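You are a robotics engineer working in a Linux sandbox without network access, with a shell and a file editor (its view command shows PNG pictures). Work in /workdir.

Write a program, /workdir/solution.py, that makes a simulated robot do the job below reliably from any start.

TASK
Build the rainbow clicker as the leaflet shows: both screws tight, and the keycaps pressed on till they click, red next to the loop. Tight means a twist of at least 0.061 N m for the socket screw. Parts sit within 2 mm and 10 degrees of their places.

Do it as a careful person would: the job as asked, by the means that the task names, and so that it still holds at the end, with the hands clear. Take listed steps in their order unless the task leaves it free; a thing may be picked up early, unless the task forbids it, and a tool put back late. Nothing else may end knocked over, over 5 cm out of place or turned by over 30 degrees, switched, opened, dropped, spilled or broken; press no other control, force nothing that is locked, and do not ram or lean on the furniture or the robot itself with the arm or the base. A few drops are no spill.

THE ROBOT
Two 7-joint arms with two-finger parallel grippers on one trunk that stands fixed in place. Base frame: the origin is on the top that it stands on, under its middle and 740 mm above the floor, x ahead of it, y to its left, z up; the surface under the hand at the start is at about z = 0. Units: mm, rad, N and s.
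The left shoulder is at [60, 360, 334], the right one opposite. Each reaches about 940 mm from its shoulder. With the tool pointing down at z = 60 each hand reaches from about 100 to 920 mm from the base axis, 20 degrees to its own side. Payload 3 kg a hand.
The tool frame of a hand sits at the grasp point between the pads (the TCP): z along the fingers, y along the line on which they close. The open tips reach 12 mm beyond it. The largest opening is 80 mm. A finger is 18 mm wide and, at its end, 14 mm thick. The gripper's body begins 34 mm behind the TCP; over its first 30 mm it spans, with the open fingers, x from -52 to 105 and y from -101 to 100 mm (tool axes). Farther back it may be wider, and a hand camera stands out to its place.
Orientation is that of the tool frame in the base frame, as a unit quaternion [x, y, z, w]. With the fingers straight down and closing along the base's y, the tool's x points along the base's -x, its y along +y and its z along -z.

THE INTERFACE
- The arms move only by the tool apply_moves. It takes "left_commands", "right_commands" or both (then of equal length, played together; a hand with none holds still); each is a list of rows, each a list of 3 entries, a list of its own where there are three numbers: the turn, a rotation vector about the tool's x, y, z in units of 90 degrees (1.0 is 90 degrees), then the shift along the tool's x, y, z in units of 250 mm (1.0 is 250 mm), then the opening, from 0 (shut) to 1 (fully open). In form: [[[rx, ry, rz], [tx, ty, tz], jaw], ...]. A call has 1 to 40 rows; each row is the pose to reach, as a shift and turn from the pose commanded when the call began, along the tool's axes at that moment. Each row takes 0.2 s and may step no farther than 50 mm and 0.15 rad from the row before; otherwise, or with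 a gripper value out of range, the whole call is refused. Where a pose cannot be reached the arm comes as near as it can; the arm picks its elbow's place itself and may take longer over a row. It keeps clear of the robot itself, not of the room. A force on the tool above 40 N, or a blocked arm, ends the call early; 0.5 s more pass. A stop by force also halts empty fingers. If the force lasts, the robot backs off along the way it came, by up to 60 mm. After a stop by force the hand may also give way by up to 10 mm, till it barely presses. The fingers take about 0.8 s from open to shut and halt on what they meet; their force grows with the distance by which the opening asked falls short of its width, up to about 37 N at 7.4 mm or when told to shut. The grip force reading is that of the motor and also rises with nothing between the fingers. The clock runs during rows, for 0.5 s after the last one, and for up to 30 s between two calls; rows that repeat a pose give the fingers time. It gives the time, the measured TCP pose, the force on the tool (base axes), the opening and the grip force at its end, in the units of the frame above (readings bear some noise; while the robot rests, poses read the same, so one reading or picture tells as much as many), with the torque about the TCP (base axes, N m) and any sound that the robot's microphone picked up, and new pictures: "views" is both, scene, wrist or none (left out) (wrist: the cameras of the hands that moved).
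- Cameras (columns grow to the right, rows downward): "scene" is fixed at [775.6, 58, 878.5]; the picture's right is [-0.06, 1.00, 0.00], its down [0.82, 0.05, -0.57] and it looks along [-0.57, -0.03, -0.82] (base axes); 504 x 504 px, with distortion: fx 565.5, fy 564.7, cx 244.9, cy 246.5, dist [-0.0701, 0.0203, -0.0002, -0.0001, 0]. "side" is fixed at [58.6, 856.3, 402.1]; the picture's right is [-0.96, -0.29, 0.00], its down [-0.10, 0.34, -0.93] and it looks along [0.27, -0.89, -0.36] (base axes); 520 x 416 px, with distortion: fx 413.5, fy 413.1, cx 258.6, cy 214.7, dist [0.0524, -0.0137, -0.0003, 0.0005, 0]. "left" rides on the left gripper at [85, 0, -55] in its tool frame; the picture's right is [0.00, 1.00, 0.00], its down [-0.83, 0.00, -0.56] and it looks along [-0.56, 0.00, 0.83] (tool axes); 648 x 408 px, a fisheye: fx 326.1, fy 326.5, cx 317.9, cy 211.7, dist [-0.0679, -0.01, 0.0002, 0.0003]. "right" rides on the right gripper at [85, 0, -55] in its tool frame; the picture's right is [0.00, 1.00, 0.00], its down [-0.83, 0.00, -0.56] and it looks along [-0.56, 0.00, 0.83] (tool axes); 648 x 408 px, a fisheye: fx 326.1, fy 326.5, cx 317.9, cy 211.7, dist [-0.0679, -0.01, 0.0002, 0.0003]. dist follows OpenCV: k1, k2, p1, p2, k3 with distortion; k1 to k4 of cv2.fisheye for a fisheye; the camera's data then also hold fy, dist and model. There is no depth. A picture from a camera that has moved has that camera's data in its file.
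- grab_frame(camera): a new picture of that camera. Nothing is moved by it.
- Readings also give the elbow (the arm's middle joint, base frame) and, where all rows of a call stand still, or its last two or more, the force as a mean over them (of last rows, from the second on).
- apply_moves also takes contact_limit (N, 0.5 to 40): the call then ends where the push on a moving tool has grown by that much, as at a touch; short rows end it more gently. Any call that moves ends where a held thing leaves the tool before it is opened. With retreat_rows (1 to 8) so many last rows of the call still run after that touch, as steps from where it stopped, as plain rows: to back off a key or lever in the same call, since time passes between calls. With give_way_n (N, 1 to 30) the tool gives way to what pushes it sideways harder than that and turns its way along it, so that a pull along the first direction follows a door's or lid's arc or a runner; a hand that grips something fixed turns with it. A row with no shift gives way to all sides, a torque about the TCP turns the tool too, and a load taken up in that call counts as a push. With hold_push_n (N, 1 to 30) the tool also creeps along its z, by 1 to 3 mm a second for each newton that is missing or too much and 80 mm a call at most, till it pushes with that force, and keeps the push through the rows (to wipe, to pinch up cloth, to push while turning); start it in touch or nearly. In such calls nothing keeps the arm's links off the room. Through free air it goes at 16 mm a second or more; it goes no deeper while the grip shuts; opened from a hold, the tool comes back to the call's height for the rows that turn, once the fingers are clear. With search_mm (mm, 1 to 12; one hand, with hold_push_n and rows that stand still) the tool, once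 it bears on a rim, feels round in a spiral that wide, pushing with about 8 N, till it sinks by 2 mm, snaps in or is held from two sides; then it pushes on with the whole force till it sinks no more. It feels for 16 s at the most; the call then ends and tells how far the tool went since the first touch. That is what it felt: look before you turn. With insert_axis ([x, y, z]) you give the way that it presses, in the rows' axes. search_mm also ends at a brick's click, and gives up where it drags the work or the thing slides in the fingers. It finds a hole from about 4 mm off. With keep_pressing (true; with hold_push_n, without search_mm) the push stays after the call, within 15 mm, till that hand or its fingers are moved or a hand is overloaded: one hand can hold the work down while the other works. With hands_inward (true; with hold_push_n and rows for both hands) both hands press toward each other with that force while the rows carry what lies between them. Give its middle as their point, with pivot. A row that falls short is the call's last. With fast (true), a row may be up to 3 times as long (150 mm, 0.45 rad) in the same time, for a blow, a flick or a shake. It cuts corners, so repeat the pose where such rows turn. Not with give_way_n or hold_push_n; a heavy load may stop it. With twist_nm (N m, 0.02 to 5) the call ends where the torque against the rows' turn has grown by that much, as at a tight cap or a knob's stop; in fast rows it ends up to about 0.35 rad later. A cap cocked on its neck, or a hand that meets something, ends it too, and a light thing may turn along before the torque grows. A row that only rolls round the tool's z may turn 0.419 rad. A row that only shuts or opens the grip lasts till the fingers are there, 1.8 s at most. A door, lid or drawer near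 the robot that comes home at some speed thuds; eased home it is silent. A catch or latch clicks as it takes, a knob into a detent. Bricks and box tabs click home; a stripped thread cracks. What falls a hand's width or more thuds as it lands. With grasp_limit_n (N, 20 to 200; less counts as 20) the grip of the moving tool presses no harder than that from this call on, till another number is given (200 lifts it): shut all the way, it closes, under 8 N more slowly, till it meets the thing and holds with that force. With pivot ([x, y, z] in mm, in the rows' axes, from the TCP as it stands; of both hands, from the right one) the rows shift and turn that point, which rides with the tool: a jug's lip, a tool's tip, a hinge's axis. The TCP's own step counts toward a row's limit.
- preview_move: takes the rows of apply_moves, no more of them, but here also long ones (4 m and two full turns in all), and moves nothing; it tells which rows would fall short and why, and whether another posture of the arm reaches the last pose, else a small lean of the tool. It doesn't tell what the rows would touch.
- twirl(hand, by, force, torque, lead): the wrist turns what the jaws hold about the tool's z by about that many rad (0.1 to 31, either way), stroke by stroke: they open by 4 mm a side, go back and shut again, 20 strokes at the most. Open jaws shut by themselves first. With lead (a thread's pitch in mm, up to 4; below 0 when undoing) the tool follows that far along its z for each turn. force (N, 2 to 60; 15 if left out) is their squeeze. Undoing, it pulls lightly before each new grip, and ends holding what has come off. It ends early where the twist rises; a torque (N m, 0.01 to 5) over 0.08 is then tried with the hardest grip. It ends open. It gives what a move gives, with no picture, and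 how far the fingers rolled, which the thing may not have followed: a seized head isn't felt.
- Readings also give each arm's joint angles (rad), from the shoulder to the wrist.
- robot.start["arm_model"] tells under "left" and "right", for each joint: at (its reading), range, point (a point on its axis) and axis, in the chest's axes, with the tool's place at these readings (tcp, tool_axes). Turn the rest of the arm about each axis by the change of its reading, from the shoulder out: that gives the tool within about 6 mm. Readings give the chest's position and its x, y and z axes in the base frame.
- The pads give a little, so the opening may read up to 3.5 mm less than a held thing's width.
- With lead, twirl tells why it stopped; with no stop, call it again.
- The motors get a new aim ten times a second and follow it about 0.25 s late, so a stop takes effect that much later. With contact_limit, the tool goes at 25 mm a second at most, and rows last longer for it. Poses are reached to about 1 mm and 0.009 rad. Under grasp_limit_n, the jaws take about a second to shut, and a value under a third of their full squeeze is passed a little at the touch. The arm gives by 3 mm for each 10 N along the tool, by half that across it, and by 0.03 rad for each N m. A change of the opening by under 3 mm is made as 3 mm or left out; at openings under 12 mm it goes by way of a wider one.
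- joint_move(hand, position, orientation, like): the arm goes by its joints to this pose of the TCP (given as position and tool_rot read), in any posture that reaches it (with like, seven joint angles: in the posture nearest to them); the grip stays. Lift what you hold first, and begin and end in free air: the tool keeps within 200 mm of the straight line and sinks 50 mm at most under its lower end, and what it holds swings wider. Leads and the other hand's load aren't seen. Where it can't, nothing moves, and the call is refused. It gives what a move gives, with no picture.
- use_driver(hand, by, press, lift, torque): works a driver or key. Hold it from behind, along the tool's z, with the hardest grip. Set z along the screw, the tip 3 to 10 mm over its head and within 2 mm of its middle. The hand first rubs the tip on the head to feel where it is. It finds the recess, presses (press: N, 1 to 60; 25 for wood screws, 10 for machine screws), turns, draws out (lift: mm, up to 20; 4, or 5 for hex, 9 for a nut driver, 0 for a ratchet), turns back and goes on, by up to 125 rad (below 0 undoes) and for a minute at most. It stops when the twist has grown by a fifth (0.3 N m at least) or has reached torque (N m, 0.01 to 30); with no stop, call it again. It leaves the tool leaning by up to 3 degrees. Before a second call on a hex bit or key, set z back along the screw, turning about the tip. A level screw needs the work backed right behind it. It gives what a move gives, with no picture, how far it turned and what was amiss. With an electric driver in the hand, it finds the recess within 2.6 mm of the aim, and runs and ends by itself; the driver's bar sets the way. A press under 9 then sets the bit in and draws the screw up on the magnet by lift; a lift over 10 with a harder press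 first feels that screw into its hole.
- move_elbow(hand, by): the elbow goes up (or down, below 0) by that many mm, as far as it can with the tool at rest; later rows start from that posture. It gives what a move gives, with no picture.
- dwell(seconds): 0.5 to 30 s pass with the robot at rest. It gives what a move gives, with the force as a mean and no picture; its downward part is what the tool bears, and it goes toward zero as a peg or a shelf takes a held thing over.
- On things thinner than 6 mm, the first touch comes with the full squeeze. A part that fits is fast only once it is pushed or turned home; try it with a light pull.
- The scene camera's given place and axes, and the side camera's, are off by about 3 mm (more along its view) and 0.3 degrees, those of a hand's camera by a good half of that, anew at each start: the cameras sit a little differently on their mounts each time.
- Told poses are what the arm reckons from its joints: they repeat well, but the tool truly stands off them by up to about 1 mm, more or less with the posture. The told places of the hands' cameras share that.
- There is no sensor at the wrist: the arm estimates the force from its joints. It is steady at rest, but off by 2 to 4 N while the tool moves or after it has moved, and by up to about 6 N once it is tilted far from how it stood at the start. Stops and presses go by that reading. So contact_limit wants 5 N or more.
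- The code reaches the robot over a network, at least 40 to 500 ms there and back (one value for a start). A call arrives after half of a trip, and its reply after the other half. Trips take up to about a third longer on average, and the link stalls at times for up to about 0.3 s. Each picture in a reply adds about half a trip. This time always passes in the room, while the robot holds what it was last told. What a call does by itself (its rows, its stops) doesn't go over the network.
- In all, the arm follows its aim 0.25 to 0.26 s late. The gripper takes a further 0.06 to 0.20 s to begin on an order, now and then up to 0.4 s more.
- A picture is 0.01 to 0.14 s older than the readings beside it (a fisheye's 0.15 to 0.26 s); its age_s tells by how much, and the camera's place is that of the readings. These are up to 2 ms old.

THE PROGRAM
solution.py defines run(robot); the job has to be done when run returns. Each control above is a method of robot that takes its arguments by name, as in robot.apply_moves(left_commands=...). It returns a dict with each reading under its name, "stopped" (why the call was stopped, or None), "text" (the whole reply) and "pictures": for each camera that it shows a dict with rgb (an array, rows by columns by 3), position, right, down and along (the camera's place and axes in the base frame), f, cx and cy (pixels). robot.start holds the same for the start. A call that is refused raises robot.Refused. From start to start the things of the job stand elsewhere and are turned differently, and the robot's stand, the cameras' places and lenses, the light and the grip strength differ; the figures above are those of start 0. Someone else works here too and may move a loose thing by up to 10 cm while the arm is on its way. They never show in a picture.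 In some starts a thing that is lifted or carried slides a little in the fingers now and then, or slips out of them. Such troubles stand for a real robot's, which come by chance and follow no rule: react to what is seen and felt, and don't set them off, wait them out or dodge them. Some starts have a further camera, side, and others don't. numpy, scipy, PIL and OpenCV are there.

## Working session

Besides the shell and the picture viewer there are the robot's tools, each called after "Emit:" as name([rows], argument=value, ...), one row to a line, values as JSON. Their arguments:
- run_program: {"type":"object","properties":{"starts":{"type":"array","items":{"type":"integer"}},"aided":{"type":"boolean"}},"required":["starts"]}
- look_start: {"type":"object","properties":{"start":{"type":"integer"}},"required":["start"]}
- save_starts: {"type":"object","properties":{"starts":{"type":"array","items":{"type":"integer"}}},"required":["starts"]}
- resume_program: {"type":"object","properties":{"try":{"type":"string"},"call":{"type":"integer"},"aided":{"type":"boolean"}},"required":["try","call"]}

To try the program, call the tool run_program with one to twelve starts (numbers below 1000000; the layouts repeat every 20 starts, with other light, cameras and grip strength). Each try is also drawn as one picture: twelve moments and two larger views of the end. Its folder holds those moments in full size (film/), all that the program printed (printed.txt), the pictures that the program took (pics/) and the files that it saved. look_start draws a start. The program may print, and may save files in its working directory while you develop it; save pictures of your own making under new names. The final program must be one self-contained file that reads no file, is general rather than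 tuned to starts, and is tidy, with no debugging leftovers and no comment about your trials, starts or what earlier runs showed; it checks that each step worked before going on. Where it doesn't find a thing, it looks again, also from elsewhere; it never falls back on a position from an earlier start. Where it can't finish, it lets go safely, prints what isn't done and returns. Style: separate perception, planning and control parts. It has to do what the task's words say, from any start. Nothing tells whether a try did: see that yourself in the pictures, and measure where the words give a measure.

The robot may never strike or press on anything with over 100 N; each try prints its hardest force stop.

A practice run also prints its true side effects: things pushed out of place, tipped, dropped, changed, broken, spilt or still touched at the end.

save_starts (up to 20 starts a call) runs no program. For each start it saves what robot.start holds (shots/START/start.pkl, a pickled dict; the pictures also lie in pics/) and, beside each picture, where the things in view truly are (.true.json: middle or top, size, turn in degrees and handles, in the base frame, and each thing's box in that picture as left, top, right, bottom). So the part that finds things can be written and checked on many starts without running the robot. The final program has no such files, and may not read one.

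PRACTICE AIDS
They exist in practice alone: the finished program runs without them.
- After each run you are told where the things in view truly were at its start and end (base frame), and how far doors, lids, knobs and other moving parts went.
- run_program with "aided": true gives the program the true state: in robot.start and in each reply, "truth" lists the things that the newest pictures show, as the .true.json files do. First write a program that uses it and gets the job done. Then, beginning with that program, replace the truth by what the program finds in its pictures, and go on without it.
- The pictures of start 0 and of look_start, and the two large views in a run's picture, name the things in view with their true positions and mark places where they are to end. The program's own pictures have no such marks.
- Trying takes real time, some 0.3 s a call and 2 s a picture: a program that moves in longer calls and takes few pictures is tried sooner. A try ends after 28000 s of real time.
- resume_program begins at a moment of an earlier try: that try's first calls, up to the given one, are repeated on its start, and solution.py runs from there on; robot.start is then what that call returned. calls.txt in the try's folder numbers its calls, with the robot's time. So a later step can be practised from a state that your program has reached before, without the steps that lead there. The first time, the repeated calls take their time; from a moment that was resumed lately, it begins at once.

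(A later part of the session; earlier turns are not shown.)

```bash
cd /workdir && cat src/2_scene.py src/3_parts.py
```

```text
# ======================================================================================
# Perception: the kit and what stands round it
# ======================================================================================

MAT_THICKNESS = 8.0
MAT = (-270, -60, -20), (270, 180, 0)
CASE_HEIGHT = 16.0
PLATE_REST = np.array([0.0, 90.0, 15.0])
PLATE_SEAT = 7.5
POCKETS = 26.0 * (np.arange(6) - 2.5)
SCREW_HOLES = (-94.0, 94.0)
HOLDER_PLACE = np.array([235.0, 135.0, 0.0])
HOLDER_HEIGHT = 34.0


def plate_shape(top=0.0, solids=()):
    slab = "teal", oblong(208, 38, top - 6, 5), oblong(208, 38, top - 0.6, 5), oblong(207, 37, top, 4.5)
    marks = [square(14.6, top, x=x) for x in POCKETS] + [ring(2.55, top, x=x) for x in SCREW_HOLES]
    return Shape([slab, *solids], marks, pitch=2)


def case_shape(solids=()):
    marks = [square(14.3, 0, x=x) for x in POCKETS] + [ring(2.3, 1.5, x=x) for x in SCREW_HOLES]
    pads = [oblong(16, 34, 1.5, 3, x) for x in SCREW_HOLES]
    return Shape(solids, marks + pads + [oblong(208, 38, 0, 5)], pitch=2)


PLATE = plate_shape()
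LOOP = Shape(marks=[ring(9.3, -0.5), ring(4.3, -0.5)])
HOLDER = Shape([("black", square(22, 0, 3), square(22, HOLDER_HEIGHT, 3))], [ring(2.3, HOLDER_HEIGHT)], pitch=1)


def consensus(views, paint, points):
    """How surely the views that see each point show the paint there, and how many see it."""
    count = sum(view.sees(points) for view in views)
    return sum(view.read(view.paint(paint), points) for view in views) / np.maximum(count, 1), count


def spot_plate(views, height):
    """The rough pose of the top plate, or None."""
    xs, ys = np.arange(0, 650, 2.0), np.arange(-550, 550, 2.0)
    sure, _ = consensus(views, "teal", lattice(xs, ys, [height]))
    mask = np.uint8(sure.reshape(len(xs), len(ys)).T > 0.45)
    mask = cv2.morphologyEx(mask, cv2.MORPH_CLOSE, np.ones((3, 3)))
    found = []
    for contour in cv2.findContours(mask, cv2.RETR_EXTERNAL, cv2.CHAIN_APPROX_SIMPLE)[0]:
        centre, (length, width), angle = cv2.minAreaRect(np.float32(contour * 2 + [xs[0], ys[0]]))
        if length < width:
            length, width, angle = width, length, angle + 90
        error = np.hypot(length - 208, 2 * (width - 38))
        found.append((error, Pose([*centre, height], leaning(angle * DEG % np.pi - np.pi))))
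    error, pose = min(found, key=lambda entry: entry[0], default=(np.inf, None))
    return pose if error < 40 else None


def calibrate(views, shapes, poses, height_slack):
    """Fits level things, whose heights may be off by so much, and the cameras' mounts to all views together.

    Gives the things' poses and, for each hand, the twist from its camera's told pose to the true one.
    """
    mount_at = {hand: 6 * (len(shapes) + index) for index, hand in enumerate(HANDS)}
    first_view = 6 * (len(shapes) + len(HANDS))
    slack = np.r_[np.tile([50, 50, height_slack, 1e-5, 1e-5, 1], len(shapes)),
                  np.tile([0.8] * 3 + [0.005] * 3, len(HANDS)),
                  np.tile([0.4] * 3 + [0.0005] * 3, len(views))]
    expected = np.zeros(len(slack))
    for view in views:
        expected[mount_at[view.hand]:][:3] = view.told.inverse(view.tool(CAMERA_PLACE))
    state = expected.copy()
    for reach in (5, 4, 3, 3, 2, 2, 1.5, 1.5):
        matrix, pull = np.diag(1 / slack ** 2), (expected - state) / slack ** 2
        for number, view in enumerate(views):
            mount, sway = mount_at[view.hand], first_view + 6 * number
            view.camera = view.told.nudged(state[mount:][:6] + state[sway:][:6])
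            for index, shape in enumerate(shapes):
                pose = poses[index].nudged(state[6 * index:][:6])
                points, gains, offsets, _ = shape.misfit(view, pose, reach)
                rows = np.zeros((len(offsets), len(state)))
                rows[:, 6 * index:6 * index + 6] = twist_gains(pose, points, gains)
                rows[:, mount:mount + 6] = rows[:, sway:sway + 6] = -twist_gains(view.camera, points, gains)
                weighted = rows.T * robust_weights(offsets, reach)
                matrix += weighted @ rows
                pull += weighted @ offsets
        state += np.linalg.solve(matrix, pull)
    return ([pose.nudged(state[6 * index:][:6]) for index, pose in enumerate(poses)],
            {hand: state[at:at + 6] for hand, at in mount_at.items()})


def loop_side(views, case):
    """The sign of the case's x at the end that has the loop."""
    return max((-1, 1), key=lambda side: edge_share(views, LOOP, case @ Pose([111 * side, 0, 0])))


def white_balance(views, kit):
    """The gains that make the mat grey in these views."""
    points = kit(lattice(np.arange(-250, 251, 20), [-40, 35, 50, 160], [0]))
    colours = np.vstack([view.read(view.rgb, points)[view.sees(points)] for view in views])
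    colours = colours[colours.max(1) <= max(245, np.percentile(colours.max(1), 20))] + 1
    return np.float32(1 / np.median(colours / colours.mean(1, keepdims=True), 0))


LEAFLET_WIDTH, LEAFLET_HEIGHT, LEAFLET_LEAN = 420.0, 305.0, 30 * DEG


def find_leaflet(views, kit):
    """The frame at the middle of the leaflet's foot, with z up along the sheet."""
    def border(inset):
        side = LEAFLET_WIDTH / 2 - inset
        return np.vstack([lattice([0], np.linspace(-200, 200, 21), [inset]),
                          lattice([0], [-side, side], np.linspace(10, 130, 7))])

    def contrast(trial):
        axes = np.array([leaning(yaw, LEAFLET_LEAN) for yaw in trial[:, 2]])
        places = np.c_[trial[:, :2], np.full(len(trial), kit.p[2] - MAT_THICKNESS)]
        outer, inner = (consensus(views, "wood", border(s * gap) @ axes.transpose(0, 2, 1) + places[:, None])
                        for s in (-1, 1))
        return ((outer[0] - inner[0]) * (outer[1] > 0) * (inner[1] > 0)).mean(1)

    best = np.r_[kit([0, 270, 0])[:2], 0]
    for gap, counts, steps in ((10, (10, 10, 5), (10, 20, 0.07)), (4, (4, 6, 4), (3, 4, 0.015))):
        trials = best + lattice(*[np.arange(-n, n + 1) * step for n, step in zip(counts, steps)])
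        best = trials[contrast(trials).argmax()]
    return Pose([*best[:2], kit.p[2] - MAT_THICKNESS], leaning(best[2], LEAFLET_LEAN))


def find_cloths(views, kit):
    """Boxes round the cloths beside the mat, and round the boards that they lie on."""
    table = kit.p[2] - MAT_THICKNESS
    xs, ys = np.arange(0, 700, 8.0), np.arange(-750, 750, 8.0)
    ground = lattice(xs, ys, [table])

    def patches(paint, heights, allowed=True):
        votes = [consensus(views, paint, ground + UP * height) for height in heights]
        filled = np.any([(sure > 0.7) & (count >= 2) for sure, count in votes], 0) & allowed
        return cv2.morphologyEx(np.uint8(filled.reshape(len(xs), len(ys)).T), cv2.MORPH_OPEN, np.ones((3, 3)))

    boxes = []
    for contour in cv2.findContours(patches("yellow", (20, 30)), cv2.RETR_EXTERNAL, cv2.CHAIN_APPROX_SIMPLE)[0]:
        if cv2.contourArea(contour) > 40:
            centre, size, angle = cv2.minAreaRect(np.float32(contour * 8 + [xs[0], ys[0]]))
            frame, half = Pose([*centre, table], leaning(angle * DEG)), np.array([*size, 0]) / 2
            boxes.append(Box(frame, -half, half + UP * 58, 3))
            near = (boxes[-1].distance(ground) < 55) & (Box(kit, *MAT).distance(ground) > 16)
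            board = frame.inverse(ground[patches("plain", [MAT_THICKNESS], near).T.ravel() > 0])
            if len(board) > 30:
                boxes.append(Box(frame, np.minimum(board.min(0), -half), np.maximum(board.max(0), half) + UP * 5, 4))
    return boxes


# ======================================================================================
# Perception: the loose parts
# ======================================================================================

@dataclass(eq=False)
class Kind:
    """What all parts of one sort share."""
    name: str
    shape: Shape
    cues: list  # what it is spotted by: a paint, the heights where that may lie, its size and its weight
    convincing: float  # the agreement with pictures from which it counts as found
    middle: np.ndarray
    waist: np.ndarray  # where it is gripped to be laid down elsewhere
    holds: list  # the poses in the hand in which it can be built in or used, the best first
    width: float  # across those holds
    faces: int  # how often it looks the same round its axis; 0 if it is round
    rests: tuple  # the tilts at which it lies on a level top: the one to take it from, then each a regrasp farther
    brinks: tuple  # the tilts beyond which it falls toward the next of those
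    leans: tuple = ()  # groups of tilts at which it may lean on something

    @cached_property
    def corners(self):
        return np.vstack([corners for _, corners in self.shape.solids])

    def boxes(self, pose, margin=0.0):
        return [Box(pose, corners.min(0), corners.max(0), margin) for _, corners in self.shape.solids]

    def posed(self, place, axes):
        return Pose(place - axes @ self.middle, axes)

    def standing(self, pose, floor):
        """The pose moved up or down till the part touches a floor."""
        return pose.shifted(UP * (floor - pose(self.corners)[:, 2].min()))


def hanging(depth, tilts=(0,)):
    """The poses, in a hand at some tilts, of an upright part whose origin is that far below the grasp point."""
    return [Pose(UP * depth, tool_axes(0, tilt * DEG)).inverse for tilt in tilts]


SWITCH_BODY = [("black", square(11.6, 0), square(14, 1.2), square(14, 5))]
SWITCH_TOP = [("black", square(15.8, 5), square(15.8, 5.8)),
              ("grey", square(13.9, 5.8), square(13.9, 10.5), square(12, 11.6))]
SWITCH_STEM = [("stem", square(6.5, 11.6), square(6.5, 15.4)), ("stem", ring(2, 15.4, 8), ring(2, 18.6, 8))]
SWITCH = Kind(
    "switch", Shape(SWITCH_BODY + SWITCH_TOP + SWITCH_STEM, pitch=1.2),
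    [("stem", (4, 9, 14), 7, 0.7), ("black", (4, 10), 15, 0.7)],
    convincing=0.3, middle=UP * 9.3, waist=UP * 8, holds=hanging(19.4) + hanging(20.6, (12, -12)),
    width=13.9, faces=4, rests=(0, 100, 123), brinks=(38, 114), leans=((18, 36), (56, 114)))
SCREW = Kind(
    "screw", Shape([("steel", ring(2.3, 0), ring(2.3, 12)), ("steel", ring(4.05, 12), ring(4.05, 16.8))], pitch=1.0),
    [("steel", (4,), 12, 1)], convincing=0.25, middle=UP * 10, waist=UP * 14.4,
    holds=[Pose([4.0, 0, 10.1]) @ hold for hold in hanging(14.4, [50])], width=8.1, faces=0,
    rests=(80, 180), brinks=(150,), leans=((0, 20, 35, 50), (65, 80, 95), (110, 125, 140)))
CAPS = [Kind(
    f"{colour} keycap",
    Shape([(colour, square(21, 0, 2.8), square(21.8, 1, 2.8), square(21.1, 11.5, 2.8), square(19, 13, 2.3))],
          [square(20.2, 12.4, 2.5)]),
    [(colour, (8,), 22, 1)], convincing=0.45, middle=UP * 6.5, waist=UP * 7,
    holds=hanging(15) + hanging(16, (12, -12)), width=21.8, faces=4,
    rests=(0, 92, 180), brinks=(55, 104), leans=((15, 28), (42, 60), (120, 140, 160))) for colour in CAP_COLOURS]
TOP_PLATE = Kind(
    "top plate", PLATE, [("teal", (6, 15), 38, 1)], convincing=0.3, middle=UP * -3, waist=UP * -3, holds=hanging(6.5),
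    width=38, faces=2, rests=(0,), brinks=())
DRIVER = Kind(
    "screwdriver",
    Shape([("plain", ring(1.9, 0), ring(2.2, 43.7)), ("plain", ring(8.2, 104.6), ring(8.2, 105.3)),
           ("handle", hexagon(8.3, 43.7), hexagon(13.6, 53.7), hexagon(13.6, 99.3), hexagon(10.1, 104.6))]),
    [("handle", (12,), 24, 1)], convincing=0.3, middle=UP * 75, waist=UP * 85, holds=hanging(85, (0, -20, -38)),
    width=24, faces=6, rests=(0, 90), brinks=(-5,), leans=((60, 75), (105, 120)))
# How many small parts of each kind lie about, the easiest to tell first.
STOCK = {**dict.fromkeys(CAPS, 1), SWITCH: len(POCKETS), SCREW: len(SCREW_HOLES)}


@dataclass(eq=False)
class Part:
    """A part on the table, in a hand or built in."""
    kind: Kind
    pose: Pose
    backing: float = 0.0  # how many views show something like it there
    measured: bool = False
    flat: bool = False
    held: Pose = None  # its pose in the hand
    seat: Pose = None  # its pose in the case
    clicked: bool = False
    chances: int = 0  # how often it may still be tried in the hold that it is in

    @property
    def place(self):
        return self.pose(self.kind.middle)

    @property
    def ready(self):
        """Whether it lies so that it can be taken in the hold in which it is built in."""
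        return self.kind is TOP_PLATE or (self.flat and abs(self.pose.tilt - self.kind.rests[0] * DEG) < 0.1)


def standing_out(kind, seat, surface):
    """The solids of a part in a seat, as far as they stand above a surface."""
    return [(paint, np.maximum(seat(corners), [-np.inf, -np.inf, surface]))
            for paint, corners in kind.shape.solids if seat(corners)[:, 2].max() > surface + 0.5]


def clicker_shape(parts, surface):
    """What shows of the case and of those parts that are built in, in the case's frame."""
    solids = [solid for part in parts if part.seat for solid in standing_out(part.kind, part.seat, surface)]
    return plate_shape(surface, solids) if surface else case_shape(solids)


def apart(case, other):
    """How far the screw holes lie apart in two poses of the case."""
    ends = lattice(SCREW_HOLES, [0], [0])
    return norm((case(ends) - other(ends))[:, :2], axis=1).mean()


def fit_case(views, shape, expected, span=12):
    """The pose of the case, or None. It counts as moved only where that fits clearly better."""
    fits = [align(views, shape, sweep(views, shape, expected, reach), LEVEL, (2, 2, 1.5)) for reach in (1.5, span)]
    case = max(fits, key=lambda fit: agreement(views, shape, fit)[0] - 0.05 * (apart(fit, expected) > 3))
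    return case if edge_share(views, shape, case) > 0.35 else None


def screw_shows(view, case, seat):
    """Whether the top plate is hidden just where a screw in this seat would hide it."""
    across = np.arange(-9, 9.1, 0.5)
    patch = lattice(across, 2 * across, [0])
    points = case(patch[norm(patch, axis=1) > 3.3] + [*seat.p[:2], PLATE_SEAT])
    points = points[view.sees(points)]
    hulls = SCREW.shape.hulls(view, case @ seat)
    depth = depth_inside(hulls[0][2], view.project(points)) / view.scale(points)
    teal = view.read(view.paint("teal"), points)
    behind, beside = teal[depth > 0.6], teal[(depth < -1.5) & (depth > -5)]
    return min(len(behind), len(beside)) > 30 and beside.mean() - behind.mean() > 0.5


TABLE = ((-90, 640), (-570, 570))


def spots(views, paint, ground, heights, size, blinds):
    """How surely the views show a patch of a paint, of about that size, over each point of a 2 mm grid."""
    total = weight = 0.0
    for view in views:
        sure = view.glitter() if paint == "steel" else view.tint(paint)
        shown = np.float32(cv2.erode(view.uncovered(blinds), np.ones((7, 7) if paint == "steel" else (3, 3))))
        pixels = np.float32([view.project(ground + UP * height) for height in heights])
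        nearness = np.float32(view.scale(ground) ** 0.5)
        total += nearness * view.sample(np.float32(sure) * shown, pixels)
        weight += nearness * view.sample(shown, pixels)
    sure = np.max([cv2.GaussianBlur(layer, (0, 0), size / 8) for layer in total / (weight + 0.05 * len(views))], 0)
    return sure - cv2.morphologyEx(sure, cv2.MORPH_OPEN, np.ones((size // 2 + 9,) * 2))


def sightings(views, kind, world, around=(0, 0), span=1000):
    """Places on the table, up to a span from a point, that show something like the part, with how surely they do."""
    xs, ys = (np.arange(max(low, at - span), min(high, at + span), 2.0) for at, (low, high) in zip(around, TABLE))
    ground = lattice(xs, ys, [0]).reshape(len(xs), len(ys), 3)
    ground[..., 2] = world.floor(ground, [TOP_PLATE.boxes(plate.pose)[0] for plate in world.loose(TOP_PLATE)])
    sure = sum(share * spots(views, paint, ground, heights, size, world.blinds(kind, paint))
               for paint, heights, size, share in kind.cues)
    if any(paint not in PAINTS for paint, *_ in kind.cues):
        sure[np.any([box.distance(ground) < 15 for box in world.base_plates], 0)] *= 0.7
    peaks = (sure >= cv2.dilate(sure, np.ones((15, 15)))) & (sure > 0.2)
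    return sorted(zip(ground[peaks] + UP * np.mean(kind.cues[0][1]), sure[peaks]), key=lambda entry: -entry[1])


def attitudes(kind, tilts, spun):
    """Axes for a part at some tilts (degrees), toward all headings and, if spun, all round its own axis."""
    period = 360 / kind.faces if kind.faces else 1
    for tilt in tilts:
        if tilt % 180 == 0:
            angles = lattice([0], [tilt], np.arange(0, period, 11.25))
        elif spun and kind.faces:
            angles = lattice(np.arange(0, 360, 30), [tilt], np.arange(0, period, 22.5))
        else:
            angles = lattice(np.arange(0, 360, 15), [tilt], [0])
        yield from (leaning(*triple) for triple in angles * DEG)


def refit(views, kind, pose):
    """The pose of a part that should be about where it is expected, and how well the views bear it out."""
    if kind is TOP_PLATE:
        pose = align(views, PLATE, sweep(views, PLATE, pose), LEVEL)
        return pose, edge_share(views, PLATE, pose) - 0.2
    if kind is DRIVER and pose.tilt < 0.2:
        upright = Pose(pose(UP * 18), leaning(pose.yaw))
        leans = lattice(*[np.linspace(-0.06, 0.06, 7)] * 2, [-0.3, 0, 0.3])
        pose, = search(views, kind.shape, [upright @ Pose(R=turn(lean)) @ Pose(-UP * 18) for lean in leans], NO_SHIFT)
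    pose = align(views, kind.shape, pose, LEVEL)
    return pose, agreement(views, kind.shape, pose)[0]


def along_sight(point, eye, height):
    """A point moved along the line of sight till it is at a height."""
    return point + (point - eye) * (height - point[2]) / (point[2] - eye[2])


def swung(held, tip):
    """The screwdriver's pose in the hand with its tip somewhere else and its axis still between the pads."""
    pivot = held(UP * held.inverse.p[2])
    return Pose(tip, turn(swing(held.R[:, 2], unit(pivot - tip))) @ held.R)


def fit_driver(view, expected):
    """The pose of the held screwdriver. One camera can hardly tell how far off it is, so its height stays as it was."""
    def best_near(starts):
        fits = [align([view], DRIVER.shape, start @ Pose(R=leaning(spin)), (8, 1, 8, 0.01, 0.1, 0.01),
                      (12, 10, 8, 6, 4, 3, 2, 2), view.tool.levelled().R) for start in starts for spin in (0, 30 * DEG)]
        return max(fits, key=lambda fit: score(fit) - min(0.1, 0.02 * norm(fit.p - expected.p)))

    def score(fit):
        return agreement([view], DRIVER.shape, fit)[0]

    pose = best_near([expected])
    if score(pose) < DRIVER.convincing + 0.1:
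        slips = lattice([-7, 0, 7], [0], np.arange(-12, 25, 6), [0], np.arange(-0.9, 0.91, 0.1), [0])
        slid = [view.tool.nudged(slip) @ view.tool.inverse @ expected for slip in slips]
        pose = best_near([expected, *search([view], DRIVER.shape, slid, NO_SHIFT, keep=3)])
    if score(pose) < DRIVER.convincing:
        return None
    if norm(pose.p - expected.p) < 5 and norm(expected.twist_to(pose)[3:]) < 3.5 * DEG:
        return expected
    if abs(pose.p[2] - expected.p[2]) > 8 or norm(pose.p - expected.p) > 20:
        return pose
    tip = along_sight(pose.p, view.camera.p, expected.p[2])
    return view.tool @ swung(view.tool.inverse @ expected, view.tool.inverse(tip))


def fit_tip(view, pose):
    """The screwdriver's tip, found where its key stands out against the top plate: across it, then along it."""
    red, green, _ = cv2.split(view.smooth)
    along, across, _ = view.tool.levelled().R.T
    steps = np.arange(-14, 14.01, 0.1)
    scans = view.read(view.smooth, pose(lattice([0], [0], np.arange(0, 18.0)))[:, None] + np.outer(steps, across))
    edges = np.sqrt(norm(np.gradient(scans, axis=1), axis=2)).mean(0)
    pairs = np.max([np.roll(edges, half) * np.roll(edges, -half) for half in range(18, 24)], 0)
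    pose = pose.shifted(across * steps[(pairs * (np.abs(steps) < 3.5)).argmax()])
    scan = view.read(green - red, pose.p + np.outer([-0.6, 0, 0.6], across)[:, None] + np.outer(steps, along)).mean(0)
    rises = scan[10:] - np.maximum.accumulate(scan)[:-10]
    return pose.p + along * (steps[rises.argmax() + 5] - 1.7)


def fit_hold(view, kind, held):
    """The pose of a part that was taken in a known hold, or None if it has left that hold."""
    expected = view.tool @ held
    draw = partial(align, [view], kind.shape, axes=view.tool.levelled().R)
    if kind is DRIVER:
        return fit_driver(view, expected)
    if kind is TOP_PLATE:
        pose = draw(sweep([view], PLATE, expected), (3, 1, 1, 0.02, 0.1, 0.02), (6, 4, 3, 2, 2, 1.5))
    else:
        pose = draw(expected, (1, 0.2, 1, 1e-3, 1e-3, 1e-3) if kind is SCREW else (3, 1, 0.01, 1e-4, 1e-4, 1e-4))
        if norm(pose.p - expected.p) > 2:
            return None
    glossy = kind in CAPS  # seen from so low, its top mirrors the room
    return pose if agreement([view], kind.shape, pose)[0] > (-0.05 if glossy else kind.convincing / 2) else None


def fit_plate(views, floor):
    """The pose of the top plate wherever it has come to lie, and how well the views bear it out."""
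    poses = filter(None, [spot_plate(views, floor + height) for height in (6, 10, 15, 22)])
    poses = [align(views, PLATE, sweep(views, PLATE, pose), FREE, (8, 6, 4, 3, 2, 2)) for pose in poses]
    return max([refit(views, TOP_PLATE, pose) for pose in poses], key=lambda fit: fit[1], default=(None, 0))


def right_way_up(views, kind, pose):
    """A keycap's pose or, where the dark socket of its underside shows on the other face, that turned over."""
    doubt = 0.0
    for view, (height, outward) in itertools.product(views, ((0, -1), (2 * kind.middle[2], 1))):
        facing = outward * unit(pose.inverse(view.camera.p) - UP * height)[2]
        if facing > 0.25 and view.sees(pose(UP * height)) and agreement([view], kind.shape, pose)[0] > 0.2:
            middle, face = (view.read(view.smooth, pose(ring(radius, height))).max(1) for radius in (1, 5.5))
            doubt += facing * outward * (1 if middle.min() < 0.8 * np.median(face) else -1)
    return kind.posed(pose(kind.middle), pose.R @ turn([np.pi, 0, 0])) if doubt > 0 else pose


def fit_part(views, kind, place, world):
    """The pose of a part near a place, how well the views bear it out, and whether it lies flat."""
    if kind is TOP_PLATE:
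        return *fit_plate(views, world.floor(place)), True
    shape, across = kind.shape, np.arange(-7.5, 7.6, kind.shape.pitch)
    fits = []
    for tilt, floor in lattice(kind.rests, np.unique(world.floor(place + ring(10, 0)))):
        poses = [kind.standing(kind.posed(place, axes), floor) for axes in attitudes(kind, [tilt], False)]
        for pose in search(views, shape, poses, lattice(across, across, [0]), keep=3):
            pose = align(views, shape, pose, LEVEL)
            flat = world.bears(kind, pose, floor)
            doubt = 0.1 * (not flat) + 0.04 * (tilt != kind.rests[0])
            fits.append((pose, agreement(views, shape, pose)[0] - doubt, flat))
    if world.uneven(place) or max(fit[1] for fit in fits) < kind.convincing + 0.15:
        for tilts in kind.leans:
            poses = [kind.posed(place, axes) for axes in attitudes(kind, tilts, True)]
            poses = search(views, shape, poses, lattice(across, across, across[::2]), keep=8)
            for pose in search(views, shape, poses, lattice(*[np.arange(-1, 1.1, 0.5)] * 3), keep=2):
                pose = align(views, shape, pose)
                doubt = 0.06 if world.props(kind, pose) else 0.2
                fits.append((pose, agreement(views, shape, pose)[0] - doubt, False))
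    pose, score, flat = max(fits, key=lambda fit: fit[1])
    return right_way_up(views, kind, pose) if kind in CAPS else pose, score, flat
```

```bash
cd /workdir && cat src/4_planning.py
```

```text
# ======================================================================================
# Planning: the model of the room
# ======================================================================================

BASE = Pose()
SWITCH_FRAMES = lattice([-155, -200, -245], [10, 65], [0])
SCREW_STANDS = lattice([-155, -205], [130], [0])
LITTER, OPEN_AIR, SHOULDER_ROOM = 14.0, 300.0, 146.0
SIDE = {"left": 1, "right": -1}
OTHER = {"left": "right", "right": "left"}


class Boxes:
    """Several boxes, laid out for quick distance checks."""

    def __init__(self, boxes):
        self.p, self.R = np.array([b.pose.p for b in boxes]), np.array([b.pose.R for b in boxes])
        self.half, self.margin = np.array([b.half for b in boxes]), np.array([b.margin for b in boxes])

    def distances(self, points):
        local = np.einsum("nmi,mij->nmj", points[:, None] - self.p, self.R)
        return norm(np.maximum(np.abs(local) - self.half, 0), axis=2) - self.margin

    def gap(self, body, frame, most=20.0):
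        """The least room between these boxes and those of a body in a frame; below 0 if they overlap."""
        centres = frame(body.p)
        near = self.distances(centres) - (norm(body.half, axis=1) + body.margin)[:, None] < most
        theirs, mine = np.nonzero(near)
        if not len(mine):
            return most
        pairs = [(centres[theirs], frame.R @ body.R[theirs], body.half[theirs]),
                 (self.p[mine], self.R[mine], self.half[mine])]
        nearest = [centres[theirs]]
        for p, R, half in pairs[::-1] * 2:
            local = np.clip(np.einsum("ni,nij->nj", nearest[-1] - p, R), -half, half)
            nearest.append(p + np.einsum("nij,nj->ni", R, local))
        first, second = (R.transpose(0, 2, 1) for _, R, _ in pairs)
        axes = unit(np.hstack([first, second, (nearest[-1] - nearest[-2])[:, None],
                               cross(first[:, :, None], second[:, None]).reshape(-1, 9, 3)]) + 1e-7)
        apart = np.abs(np.einsum("nki,ni->nk", axes, pairs[0][0] - pairs[1][0]))
        for _, R, half in pairs:
            apart -= (np.abs(axes @ R) * half[:, None]).sum(2)
        return min(most, (apart.max(1) - body.margin[theirs] - self.margin[mine]).min())


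class World:
    """What is known to stand where."""

    def __init__(self, kit, leaflet, cloths):
        self.kit, self.case, self.parts = kit, kit.shifted(UP * CASE_HEIGHT), []
        self.table = kit.p[2] - MAT_THICKNESS
        self.base_plates = [Box(BASE, (-104, 262 * side, -20), (155, 458 * side, 0)) for side in (-1, 1)]
        self.cloths = cloths
        self.scenery = cloths + [Box(leaflet, (0, -LEAFLET_WIDTH / 2, 0),
                                     (150, LEAFLET_WIDTH / 2, LEAFLET_HEIGHT), 6)]
        self.robot = [Box(BASE, (-22, -22, -20), (22, 22, 25), 32), Box(BASE, (-120, -25, 40), (68, 25, 107), 6),
                      Box(Pose(UP * 107, leaning(np.pi, 17 * DEG)), (0, 0, 0), (0, 0, 700), 26)]
        for side in (-1, 1):
            self.robot += [Box(BASE, (60, 360 * side, 0), (60, 360 * side, 340), 68),
                           Box(BASE, (-95, 265 * side, 0), (60, 455 * side, 40))]
        self.move_kit(kit)

    def move_kit(self, kit):
        """Puts the mat, with all that is on it, somewhere else."""
        for part in self.parts:
            if self.floors[1].distance(part.pose.p) < 16:
                part.pose = kit @ self.kit.inverse @ part.pose
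        self.kit, self.holder = kit, kit @ Pose(HOLDER_PLACE)
        self.floors = [Box(BASE, (-2000, -2000, -500), (2000, 2000, self.table)), Box(kit, *MAT)]
        self.fixtures = ([Box(kit, at - (11, 11, 0), at + (11, 11, 2.5), 0.5) for at in SWITCH_FRAMES]
                         + [Box(kit, at - (5, 5, 0), at + (5, 5, 9), 1.4) for at in SCREW_STANDS]
                         + [Box(kit, (x - 4, 65, 0), (x + 4, 115, 9), 0.5) for x in (-52, 52)]
                         + [Box(kit, (-255, -58, -1), (-165, -38, 0)), Box(kit, (-64, -25, 0), (64, 25, 9), 0.5),
                            Box(kit, (-120, -10, 0), (120, 10, CASE_HEIGHT)),
                            Box(self.holder, (-11, -11, 0), (11, 11, HOLDER_HEIGHT), 1)])

    def move_case(self, case):
        """Takes note of a new measurement of the case; if that is well off, the mat has slid."""
        if apart(case, self.kit) > 3:
            self.move_kit(case.shifted(-UP * CASE_HEIGHT))
        self.case = case
        for part in self.parts:
            if part.seat:
                part.pose = case @ part.seat

    def trim_cloths(self):
        """Takes the cloths to be smaller than they look, so that a part at a hem can be seen and taken."""
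        for box in self.cloths:
            box.half = np.maximum(box.half - [30, 30, 0], 0)

    @property
    def surface(self):
        """How far the top of the clicker's body, as built so far, lies above that of the case."""
        return PLATE_SEAT * len(self.seated(TOP_PLATE))

    @property
    def body(self):
        return Box(self.case, (-104, -19, -CASE_HEIGHT), (104, 19, self.surface))

    def loose(self, kind):
        return [part for part in self.parts if part.kind is kind and part.seat is None and part.held is None]

    def seated(self, kind):
        return [part for part in self.parts if part.kind is kind and part.seat]

    def neighbours(self, part):
        """The other small loose parts that lie close to a part."""
        return [other for kind in STOCK for other in self.loose(kind)
                if other is not part and norm(other.place - part.place) < 55]

    def floor(self, points, more=()):
        """The height of the table, the mat, the clicker or some more boxes at some places."""
        height = np.full(np.shape(points)[:-1], self.table)
        for box in [*self.floors[1:], self.body, *more]:
            over = (np.abs(box.pose.inverse(points))[..., :2] < box.half[:2]).all(-1)
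            height = np.where(over, np.maximum(height, box.pose.p[2] + box.half[2]), height)
        return height

    def blinds(self, kind, paint):
        """Boxes round the known things that could be taken for a part by this paint."""
        boxes = self.scenery + self.robot + (self.fixtures if paint not in PAINTS else [])
        alike = {"stem": ("stem", "blue"), "blue": ("stem", "blue")}.get(paint, [paint])
        for part in self.parts:
            if part.held is None and (part.seat or (part.kind is not kind and part.kind.width > kind.width)):
                solids = zip(part.kind.boxes(part.pose, 1 if part.measured else 3), part.kind.shape.solids)
                boxes += [box for box, (own, _) in solids if own in alike or paint not in PAINTS]
        return boxes

    def swallows(self, kind, pose):
        corners = pose(kind.middle + 0.85 * (kind.corners - kind.middle))
        return (corners[:, 2] < self.floor(corners) - 0.5).any()

    def bears(self, kind, pose, floor):
        """Whether a part can lie in this pose on a floor of that height."""
        return abs(self.floor(pose(kind.middle)) - floor) < 0.1 and not self.swallows(kind, pose)

    def props(self, kind, pose):
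        """Whether a part in this pose touches two things that could hold it up."""
        others = [part for part in self.parts if part.kind is kind and norm(part.place - pose(kind.middle)) < 8]
        body = Boxes(kind.boxes(BASE))
        near = [box for box in self.floors + self.obstacles(others) if box.distance(pose(kind.corners)).min() < 20]
        return sum(Boxes([box]).gap(body, pose) < 1.5 for box in near) >= 2 and not self.swallows(kind, pose)

    def uneven(self, place):
        """Whether there is a step or a fixture near a place that a part could lean on."""
        heights = self.floor(place + ring(16, 0))
        return np.ptp(heights) > 1.5 or any(box.distance(place) < 16 for box in self.fixtures + self.scenery)

    def obstacles(self, but=()):
        """Boxes round all that stands on the table. A screwdriver not seen elsewhere is taken to be at home."""
        boxes = self.scenery + self.robot + self.fixtures + [self.body]
        if not any(part.kind is DRIVER and (part.held or part.measured) for part in [*self.parts, *but]):
            boxes += DRIVER.boxes(self.holder, 4)
        for part in self.parts:
            if part.held is None and part not in but:
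                boxes += part.kind.boxes(part.pose, 0.3 if part.seat else 1 if part.measured else 4)
        return boxes

    def hidden(self, eye, points, boxes=None):
        return np.any([box.hides(eye, points) for box in boxes or self.scenery + self.robot], 0)


# ======================================================================================
# Planning: arms and routes
# ======================================================================================

# The middles of the camera and of the palm's ends and centre.
HAND_POINTS = np.array([(77, 0, -76), (0, -58, -76), (0, 0, -76), (0, 58, -76)])
# Short and long moves of the shoulder and the elbow in all directions.
JOINT_STEPS = np.vstack([size * unit(lattice(*[(-1, 0, 1)] * 4, [0], [0], [0])) for size in (0.12, 0.3, 0.6, 1.0)])


class Chain:
    """The joints of one arm."""

    def __init__(self, model, chest):
        self.zero = np.array(model["at"])
        self.low, self.high = np.array(model["range"]).T
        self.points, self.axes = chest(model["point"]), unit(model["axis"] @ chest.R.T)
        self.tool = chest @ Pose(model["tcp"], turn(turn_vector(np.transpose(model["tool_axes"]))))

    def forward(self, joints):
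        """The tool's pose, and a point and the direction of each joint's axis."""
        R, p, points, axes = np.eye(3), np.zeros(3), [], []
        for point, axis, angle in zip(self.points, self.axes, joints - self.zero):
            points.append(R @ point + p)
            axes.append(R @ axis)
            R = R @ turn(axis * angle)
            p = points[-1] - R @ point
        return Pose(p, R) @ self.tool, np.array(points), np.array(axes)

    def spare(self, joints):
        """How far the joint that is nearest to a limit stands from it."""
        return np.minimum(joints - self.low, self.high - joints).min()

    def height(self, joints):
        """How high the hand is, or the room that the wrist needs below it."""
        tool, points, _ = self.forward(joints)
        return min(tool.p[2], points[4, 2] - 160)

    def fold_gap(self, joints):
        """How far the wrist and the hand are from where the robot stops them short of their own shoulder."""
        tool, points, axes = self.forward(joints)
        wrist = [tool(-240 * UP), points[4] + 57 * axes[5], points[4] - 57 * axes[5]]
        offsets = np.vstack([*wrist, tool(HAND_POINTS)]) - points[1]
        return norm(offsets - np.outer(np.clip(offsets @ axes[1], -83, 83), axes[1]), axis=1).min() - 120

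    def strain(self, joints):
        """How awkward a posture is: a twisted or straight wrist, a stretched or folded arm, a joint near its limit."""
        return (25 * ramp(abs(joints[4]), 0.6, 1.6) + 12 * ramp(abs(joints[5]), 0.4, 0.1) + 4 * abs(joints[2])
                + 30 * ramp(joints[3], 2.1, 0.8) + 40 * ramp(self.fold_gap(joints), 30, 0)
                + np.interp(self.spare(joints), (0.03, 0.12, 0.3), (45, 6, 0)))

    def swivel(self, joints):
        """How far the elbow stands out of the upright plane through the shoulder and the wrist."""
        _, points, _ = self.forward(joints)
        return abs((points[3] - points[0]) @ unit(cross(UP, points[4] - points[0])))

    def solve(self, target, joints, steps=8, easing=0):
        """Joints near the given ones that reach the target, or None.

        In the first `easing` steps the elbow also moves to keep joints off their limits.
        """
        for step in range(steps):
            tool, points, axes = self.forward(joints)
            error = np.r_[(target.p - tool.p) / 300, cv2.Rodrigues(target.R @ tool.R.T)[0][:, 0]]
            if step >= easing and norm(error) < 2e-3:
                return joints
            jacobian = np.vstack([cross(axes, tool.p - points).T / 300, axes.T])
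            inverse = jacobian.T @ np.linalg.inv(jacobian @ jacobian.T + 1e-3 * np.eye(6))
            change = inverse @ error
            if step < easing:
                wish = ramp(joints - self.low, 0.5, 0) - ramp(self.high - joints, 0.5, 0)
                wish[2] -= 0.3 * joints[2]
                change += 0.4 * (wish - inverse @ (jacobian @ wish))
            joints = np.clip(joints + change / max(1, norm(change) / 0.6), self.low, self.high)
        return None

    def follow(self, poses, joints):
        """The joints along a run of close poses, or None if one of them comes to a limit."""
        track, least = [], min(0.03, self.spare(joints) - 0.02)
        for pose in poses:
            reached = self.solve(pose, joints)
            if reached is None or self.spare(reached) < least or np.abs(reached - joints).max() > 0.6:
                return None
            track.append(joints := reached)
        return track

    def postures(self, target):
        """Ways to reach a pose: with the wrist behind the hand and, near the shoulder, beyond it."""
        out = target([0, 0, -207]) - self.points[0]
        if norm(out) > 805:
            return
        aim = np.arctan2(out[1], out[0]) * np.sign(self.axes[0, 2])
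        wrists = [(0.0, 0.6)] + ([(2.5, -0.3), (-2.5, -0.3), (1.4, 0.3), (-1.4, 0.3)] if norm(out[:2]) < 320 else [])
        for roll, bend in wrists:
            seed = np.array([aim, 0.2, 0.0, 2.5, roll, bend, -0.8])
            tool, _, axes = self.forward(seed)
            spin = turn_vector(target.R @ tool.R.T @ turn(swing(target.R[:, 2], tool.R[:, 2])))
            seed[6] += spin @ target.R[:, 2] * (axes[6] @ tool.R[:, 2])
            joints = self.solve(target, seed, steps=24, easing=16)
            if joints is not None and self.spare(joints) > 0.04:
                yield joints

    def balls(self, joints):
        """Centres and radii of balls that cover the arm from the hand to the shoulder."""
        tool, points, _ = self.forward(joints)
        centres = np.vstack([tool([[0, 0, -135], [0, 0, -205]]), np.linspace(points[4], points[3], 6),
                             np.linspace(points[2], points[1], 4)])
        return centres, np.r_[55, 60, 65, [75] * 9]


@lru_cache(maxsize=None)
def hand_body(opening, kind=None, held=None):
    """The boxes of a hand, and of the part that it holds, in the tool's frame."""
    camera = Pose(CAMERA_PLACE, turn([0, -34 * DEG, 0]))
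    return Boxes(finger_boxes(BASE, opening) + (kind.boxes(held) if kind else []) + [
        palm_box(BASE), Box(BASE, (-32, -101, -110), (32, 101, -60), 1),
        Box(BASE, (-52, -25, -79), (-27, 25, -45), 0.5), Box(BASE, (20, -12, -100), (88, 12, -68), 1),
        Box(camera, (-8, -14, -25), (19.5, 14, -3), 1)])


@lru_cache(maxsize=None)
def hand_outline(opening):
    """The outermost points of the fingers, the camera, the palm and the block behind it."""
    return np.vstack([box.points() for box in finger_boxes(BASE, opening)] + [
        lattice([109], [-12, 0, 12], [-69]), lattice([96], [-12, 0, 12], [-50]),
        lattice([-11, 11], [-100, 100], [-38, -104]), lattice([-22, 22], np.linspace(-93, 93, 9), [-48, -104]),
        lattice([-52], [-18, 18], [-45, -100, -151])])


def from_base(points):
    """The level way from the axis of the nearer arm's base to some points."""
    return (points - np.where(points[..., 1:2] > 0, [65.7, 353.6, 0], [65.7, -353.6, 0])) * [1, 1, 0]


def base_gap(tool, opening=24):
    """How far a hand is from where the robot stops it short of an arm's base."""
    points = tool(hand_outline(round(opening)))
    radii = np.interp(points[:, 2], (22, 33, 146, 160, 200), (83, 97, 97, 88, 78))
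    return (norm(from_base(points), axis=1) - radii).min()


def between(start, end, long_way=False, reach=45.0, twist=0.14):
    """Close poses from one tool pose up to another. The long way turns round the other way."""
    leans = [swing(-UP, pose.R[:, 2]) for pose in (start, end)]
    first, last = (turn(-lean) @ pose.R for lean, pose in zip(leans, (start, end)))
    yaw = Pose(R=last @ first.T).yaw
    yaw -= long_way * np.copysign(2 * np.pi, yaw)
    count = int(max(norm(end.p - start.p) / reach, (abs(yaw) + norm(leans[1] - leans[0])) / twist)) + 1
    return [Pose(start.p + (end.p - start.p) * share,
                 turn(leans[0] + (leans[1] - leans[0]) * share) @ turn(UP * yaw * share) @ first)
            for share in np.arange(1, count + 1) / count]


def raised(pose, height):
    return pose.shifted(UP * max(0.0, height - pose.p[2]))


def inward(pose, way):
    """A pose moved toward the middle of the table, by that much at most."""
    shift = ([400, 0, 0] - pose.p) * [1, 1, 0]
    return pose.shifted(shift * min(1, way / (norm(shift) + 1e-9)))


def parking(hand):
    return Pose([380, 540 * SIDE[hand], 430], tool_axes(0))


@dataclass(eq=False)
class Option:
    """One way to do something: a hand goes to the first of the poses, then on through the others."""
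    cost: float
    hand: str
    poses: list
    opening: float = None


@dataclass(eq=False)
class Route:
    """Legs of close poses, then postures that the arm goes to by its joints."""
    legs: list
    postures: tuple = ()


class Planner:
    """Finds ways for one arm through the world while the other is parked."""

    def __init__(self, chains, world):
        self.chains, self.world = chains, world
        self.parked, self.usual = {}, {hand: next(chain.postures(parking(hand))) for hand, chain in chains.items()}
        for hand, chain in chains.items():
            centres, radii = chain.balls(self.usual[hand])
            self.parked[hand] = [Box(BASE, c, c, r) for c, r in zip(centres, [*radii[:-1], SHOULDER_ROOM])]
            self.parked[hand] += [Box(BASE, centres[-1], centres[-1] - UP * 180, 84),
                                  Box(parking(hand), (-52, -101, -110), (113, 101, 12), 10)]

    def room(self, hand, but=(), litter=0.0):
        """What is in a hand's way, with the floors raised by the height of `litter` that nobody has seen."""
        floors = [box.moved(Pose(UP * litter)) for box in self.world.floors]
        return Boxes(floors + self.world.obstacles(but) + self.parked[OTHER[hand]])

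    def track(self, hand, poses, joints, room, leeway=0.0):
        """The joints along a run of close poses, if the arm's links get through it freely."""
        track = min(map(base_gap, poses)) > min(0, base_gap(poses[0])) - 1 and self.chains[hand].follow(poses, joints)
        if track and all(self.link_gap(hand, step, room) >= leeway for step in track):
            return track
        return None

    def link_gap(self, hand, joints, room):
        centres, radii = self.chains[hand].balls(joints)
        return min(self.chains[hand].fold_gap(joints), *(room.distances(centres[:7]).min(1) - radii[:7]))

    @staticmethod
    def clears(poses, ends, body, room):
        """Whether a hand keeps its distance along some poses. Near the ends, as much as it has there will do."""
        ends = [(end.p, room.gap(body, end) - 0.5) for end in ends]
        return all(room.gap(body, pose, 10) >= min(10, *(gap + 0.1 * norm(pose.p - end) for end, gap in ends))
                   for pose in poses)

    @staticmethod
    def onward(poses):
        return [poses[0]] + [p for a, b in zip(poses, poses[1:]) for p in between(a, b, twist=0.3)]

    def postures(self, hand, poses):
        """The postures from which an arm can go through the poses."""
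        if min(map(base_gap, poses)) < 1.5:
            return
        room = self.room(hand)
        for joints in self.chains[hand].postures(poses[0]):
            if self.track(hand, self.onward(poses), joints, room) is not None:
                yield joints

    def detours(self, hand, start, goal):
        """Corners of ways from the start to the goal, lowest first."""
        yield []
        lowest = max(start.p[2], goal.p[2])
        heights = [lowest + 1] + [h for h in (100, 160, 240, 340, 430) if h > lowest + 20]
        for height in heights:
            yield [raised(start, height), raised(goal, height)]
        for height in [h for h in heights if h > 150]:
            ends = [raised(inward(pose, 100), height) for pose in (start, goal)]
            yield ends
            for axes in (goal.R, start.R, tool_axes(0)):
                yield [ends[0], Pose([400, 100 * SIDE[hand], height], axes), ends[1]]

    def trace(self, hand, stops, joints, body, room, long_way=False, posture=None):
        """The legs between some stops and the joints at the last, if the arm gets there freely and near a posture."""
        spans = [(a, b, long_way and index == max(0, len(stops) - 3))
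                 for index, (a, b) in enumerate(zip(stops, stops[1:]))]
        path = stops[:1] + [pose for span in spans for pose in between(*span, twist=0.3)]
        track = self.track(hand, path, joints, room, min(0, self.link_gap(hand, joints, room)) - 3)
        if not track or (posture is not None and np.abs(track[-1] - posture)[3:].max() > 1.1):
            return None
        poses = (pose for span in spans for pose in between(*span, reach=15))
        if not self.clears(poses, (stops[0], stops[-1]), body, room):
            return None
        return [between(*span) for span in spans], track[-1]

    def passable(self, hand, postures, body, room):
        """Whether an arm gets freely from each of some postures to the next by its joints."""
        steps = np.vstack([np.linspace(a, b, int(np.abs(b - a)[:6].max() / 0.06) + 8)
                           for a, b in zip(postures, postures[1:])])
        leeway = min(0, self.link_gap(hand, steps[0], room)) - 3
        poses = (self.chains[hand].forward(step)[0] for step in steps)
        return (self.clears(poses, [next(poses)], body, room)
                and all(self.link_gap(hand, step, room) > leeway for step in steps[::-2]))

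    def routes(self, option, posture, start, joints, body):
        """Free routes to an option's first pose, from which the arm can go on through the others."""
        hand, goal = option.hand, option.poses[0]
        room = self.room(hand, litter=LITTER)
        for corners, long_way in itertools.product(self.detours(hand, start, goal), (False, True)):
            way = self.trace(hand, [start, *corners, goal], joints, body, room, long_way, posture)
            if way and self.track(hand, self.onward(option.poses), way[1], self.room(hand), -3):
                yield Route(way[0])

    def unfolding(self, hand, joints, body, room, height):
        """Postures from a given one on that gain height and room, up to one with the hand at a height; or None."""
        chain, postures = self.chains[hand], [joints]

        def gain(posture):
            return (min(chain.height(posture), height) + 2 * min(chain.fold_gap(posture), 60)
                    - 20 * norm(posture - postures[-1]))

        while chain.height(postures[-1]) < height - 30:
            steps = sorted((step for step in postures[-1] + JOINT_STEPS if chain.spare(step) > 0.01), key=gain)[:-60:-1]
            postures.append(next((step for step in steps if self.passable(hand, [postures[-1], step], body, room)), None))
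            if postures[-1] is None or len(postures) > 5:
                return None
        return postures

    def ascents(self, hand, pose, joints, body, room):
        """Routes up into the open air. Where a straight lift falls short, the arm unfolds for the rest."""
        tops = [raised(inward(pose, way), OPEN_AIR) for way in (0, 160)]
        lifts = [pose.shifted(UP * rise) for rise in (100, 60, 25)] + [pose @ Pose(-UP * 80), pose]
        for corner in tops + lifts:
            way = self.trace(hand, [pose, corner], joints, body, room)
            for height in (OPEN_AIR, OPEN_AIR + 120) if way else ():
                postures = self.unfolding(hand, way[1], body, room, height)
                if postures:
                    yield Route(way[0], postures)

    def changes(self, option, posture, start, joints, body):
        """Routes that rise into the open air and come down in the posture for the option's first pose.

        Near the shoulder the wrist has no room to turn over, so these also lead by way of the parking place.
        """
        hand = option.hand
        room = self.room(hand, litter=LITTER)
        falls = list(itertools.islice(self.ascents(hand, option.poses[0], posture, body, room), 4))
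        for rise in self.ascents(hand, start, joints, body, room) if falls else ():
            for detour, fall in itertools.product(([], [self.usual[hand]]), falls):
                if self.passable(hand, [rise.postures[-1], *detour, fall.postures[-1]], body, room):
                    yield Route(rise.legs, rise.postures[1:] + detour + fall.postures[::-1])
                    break
```

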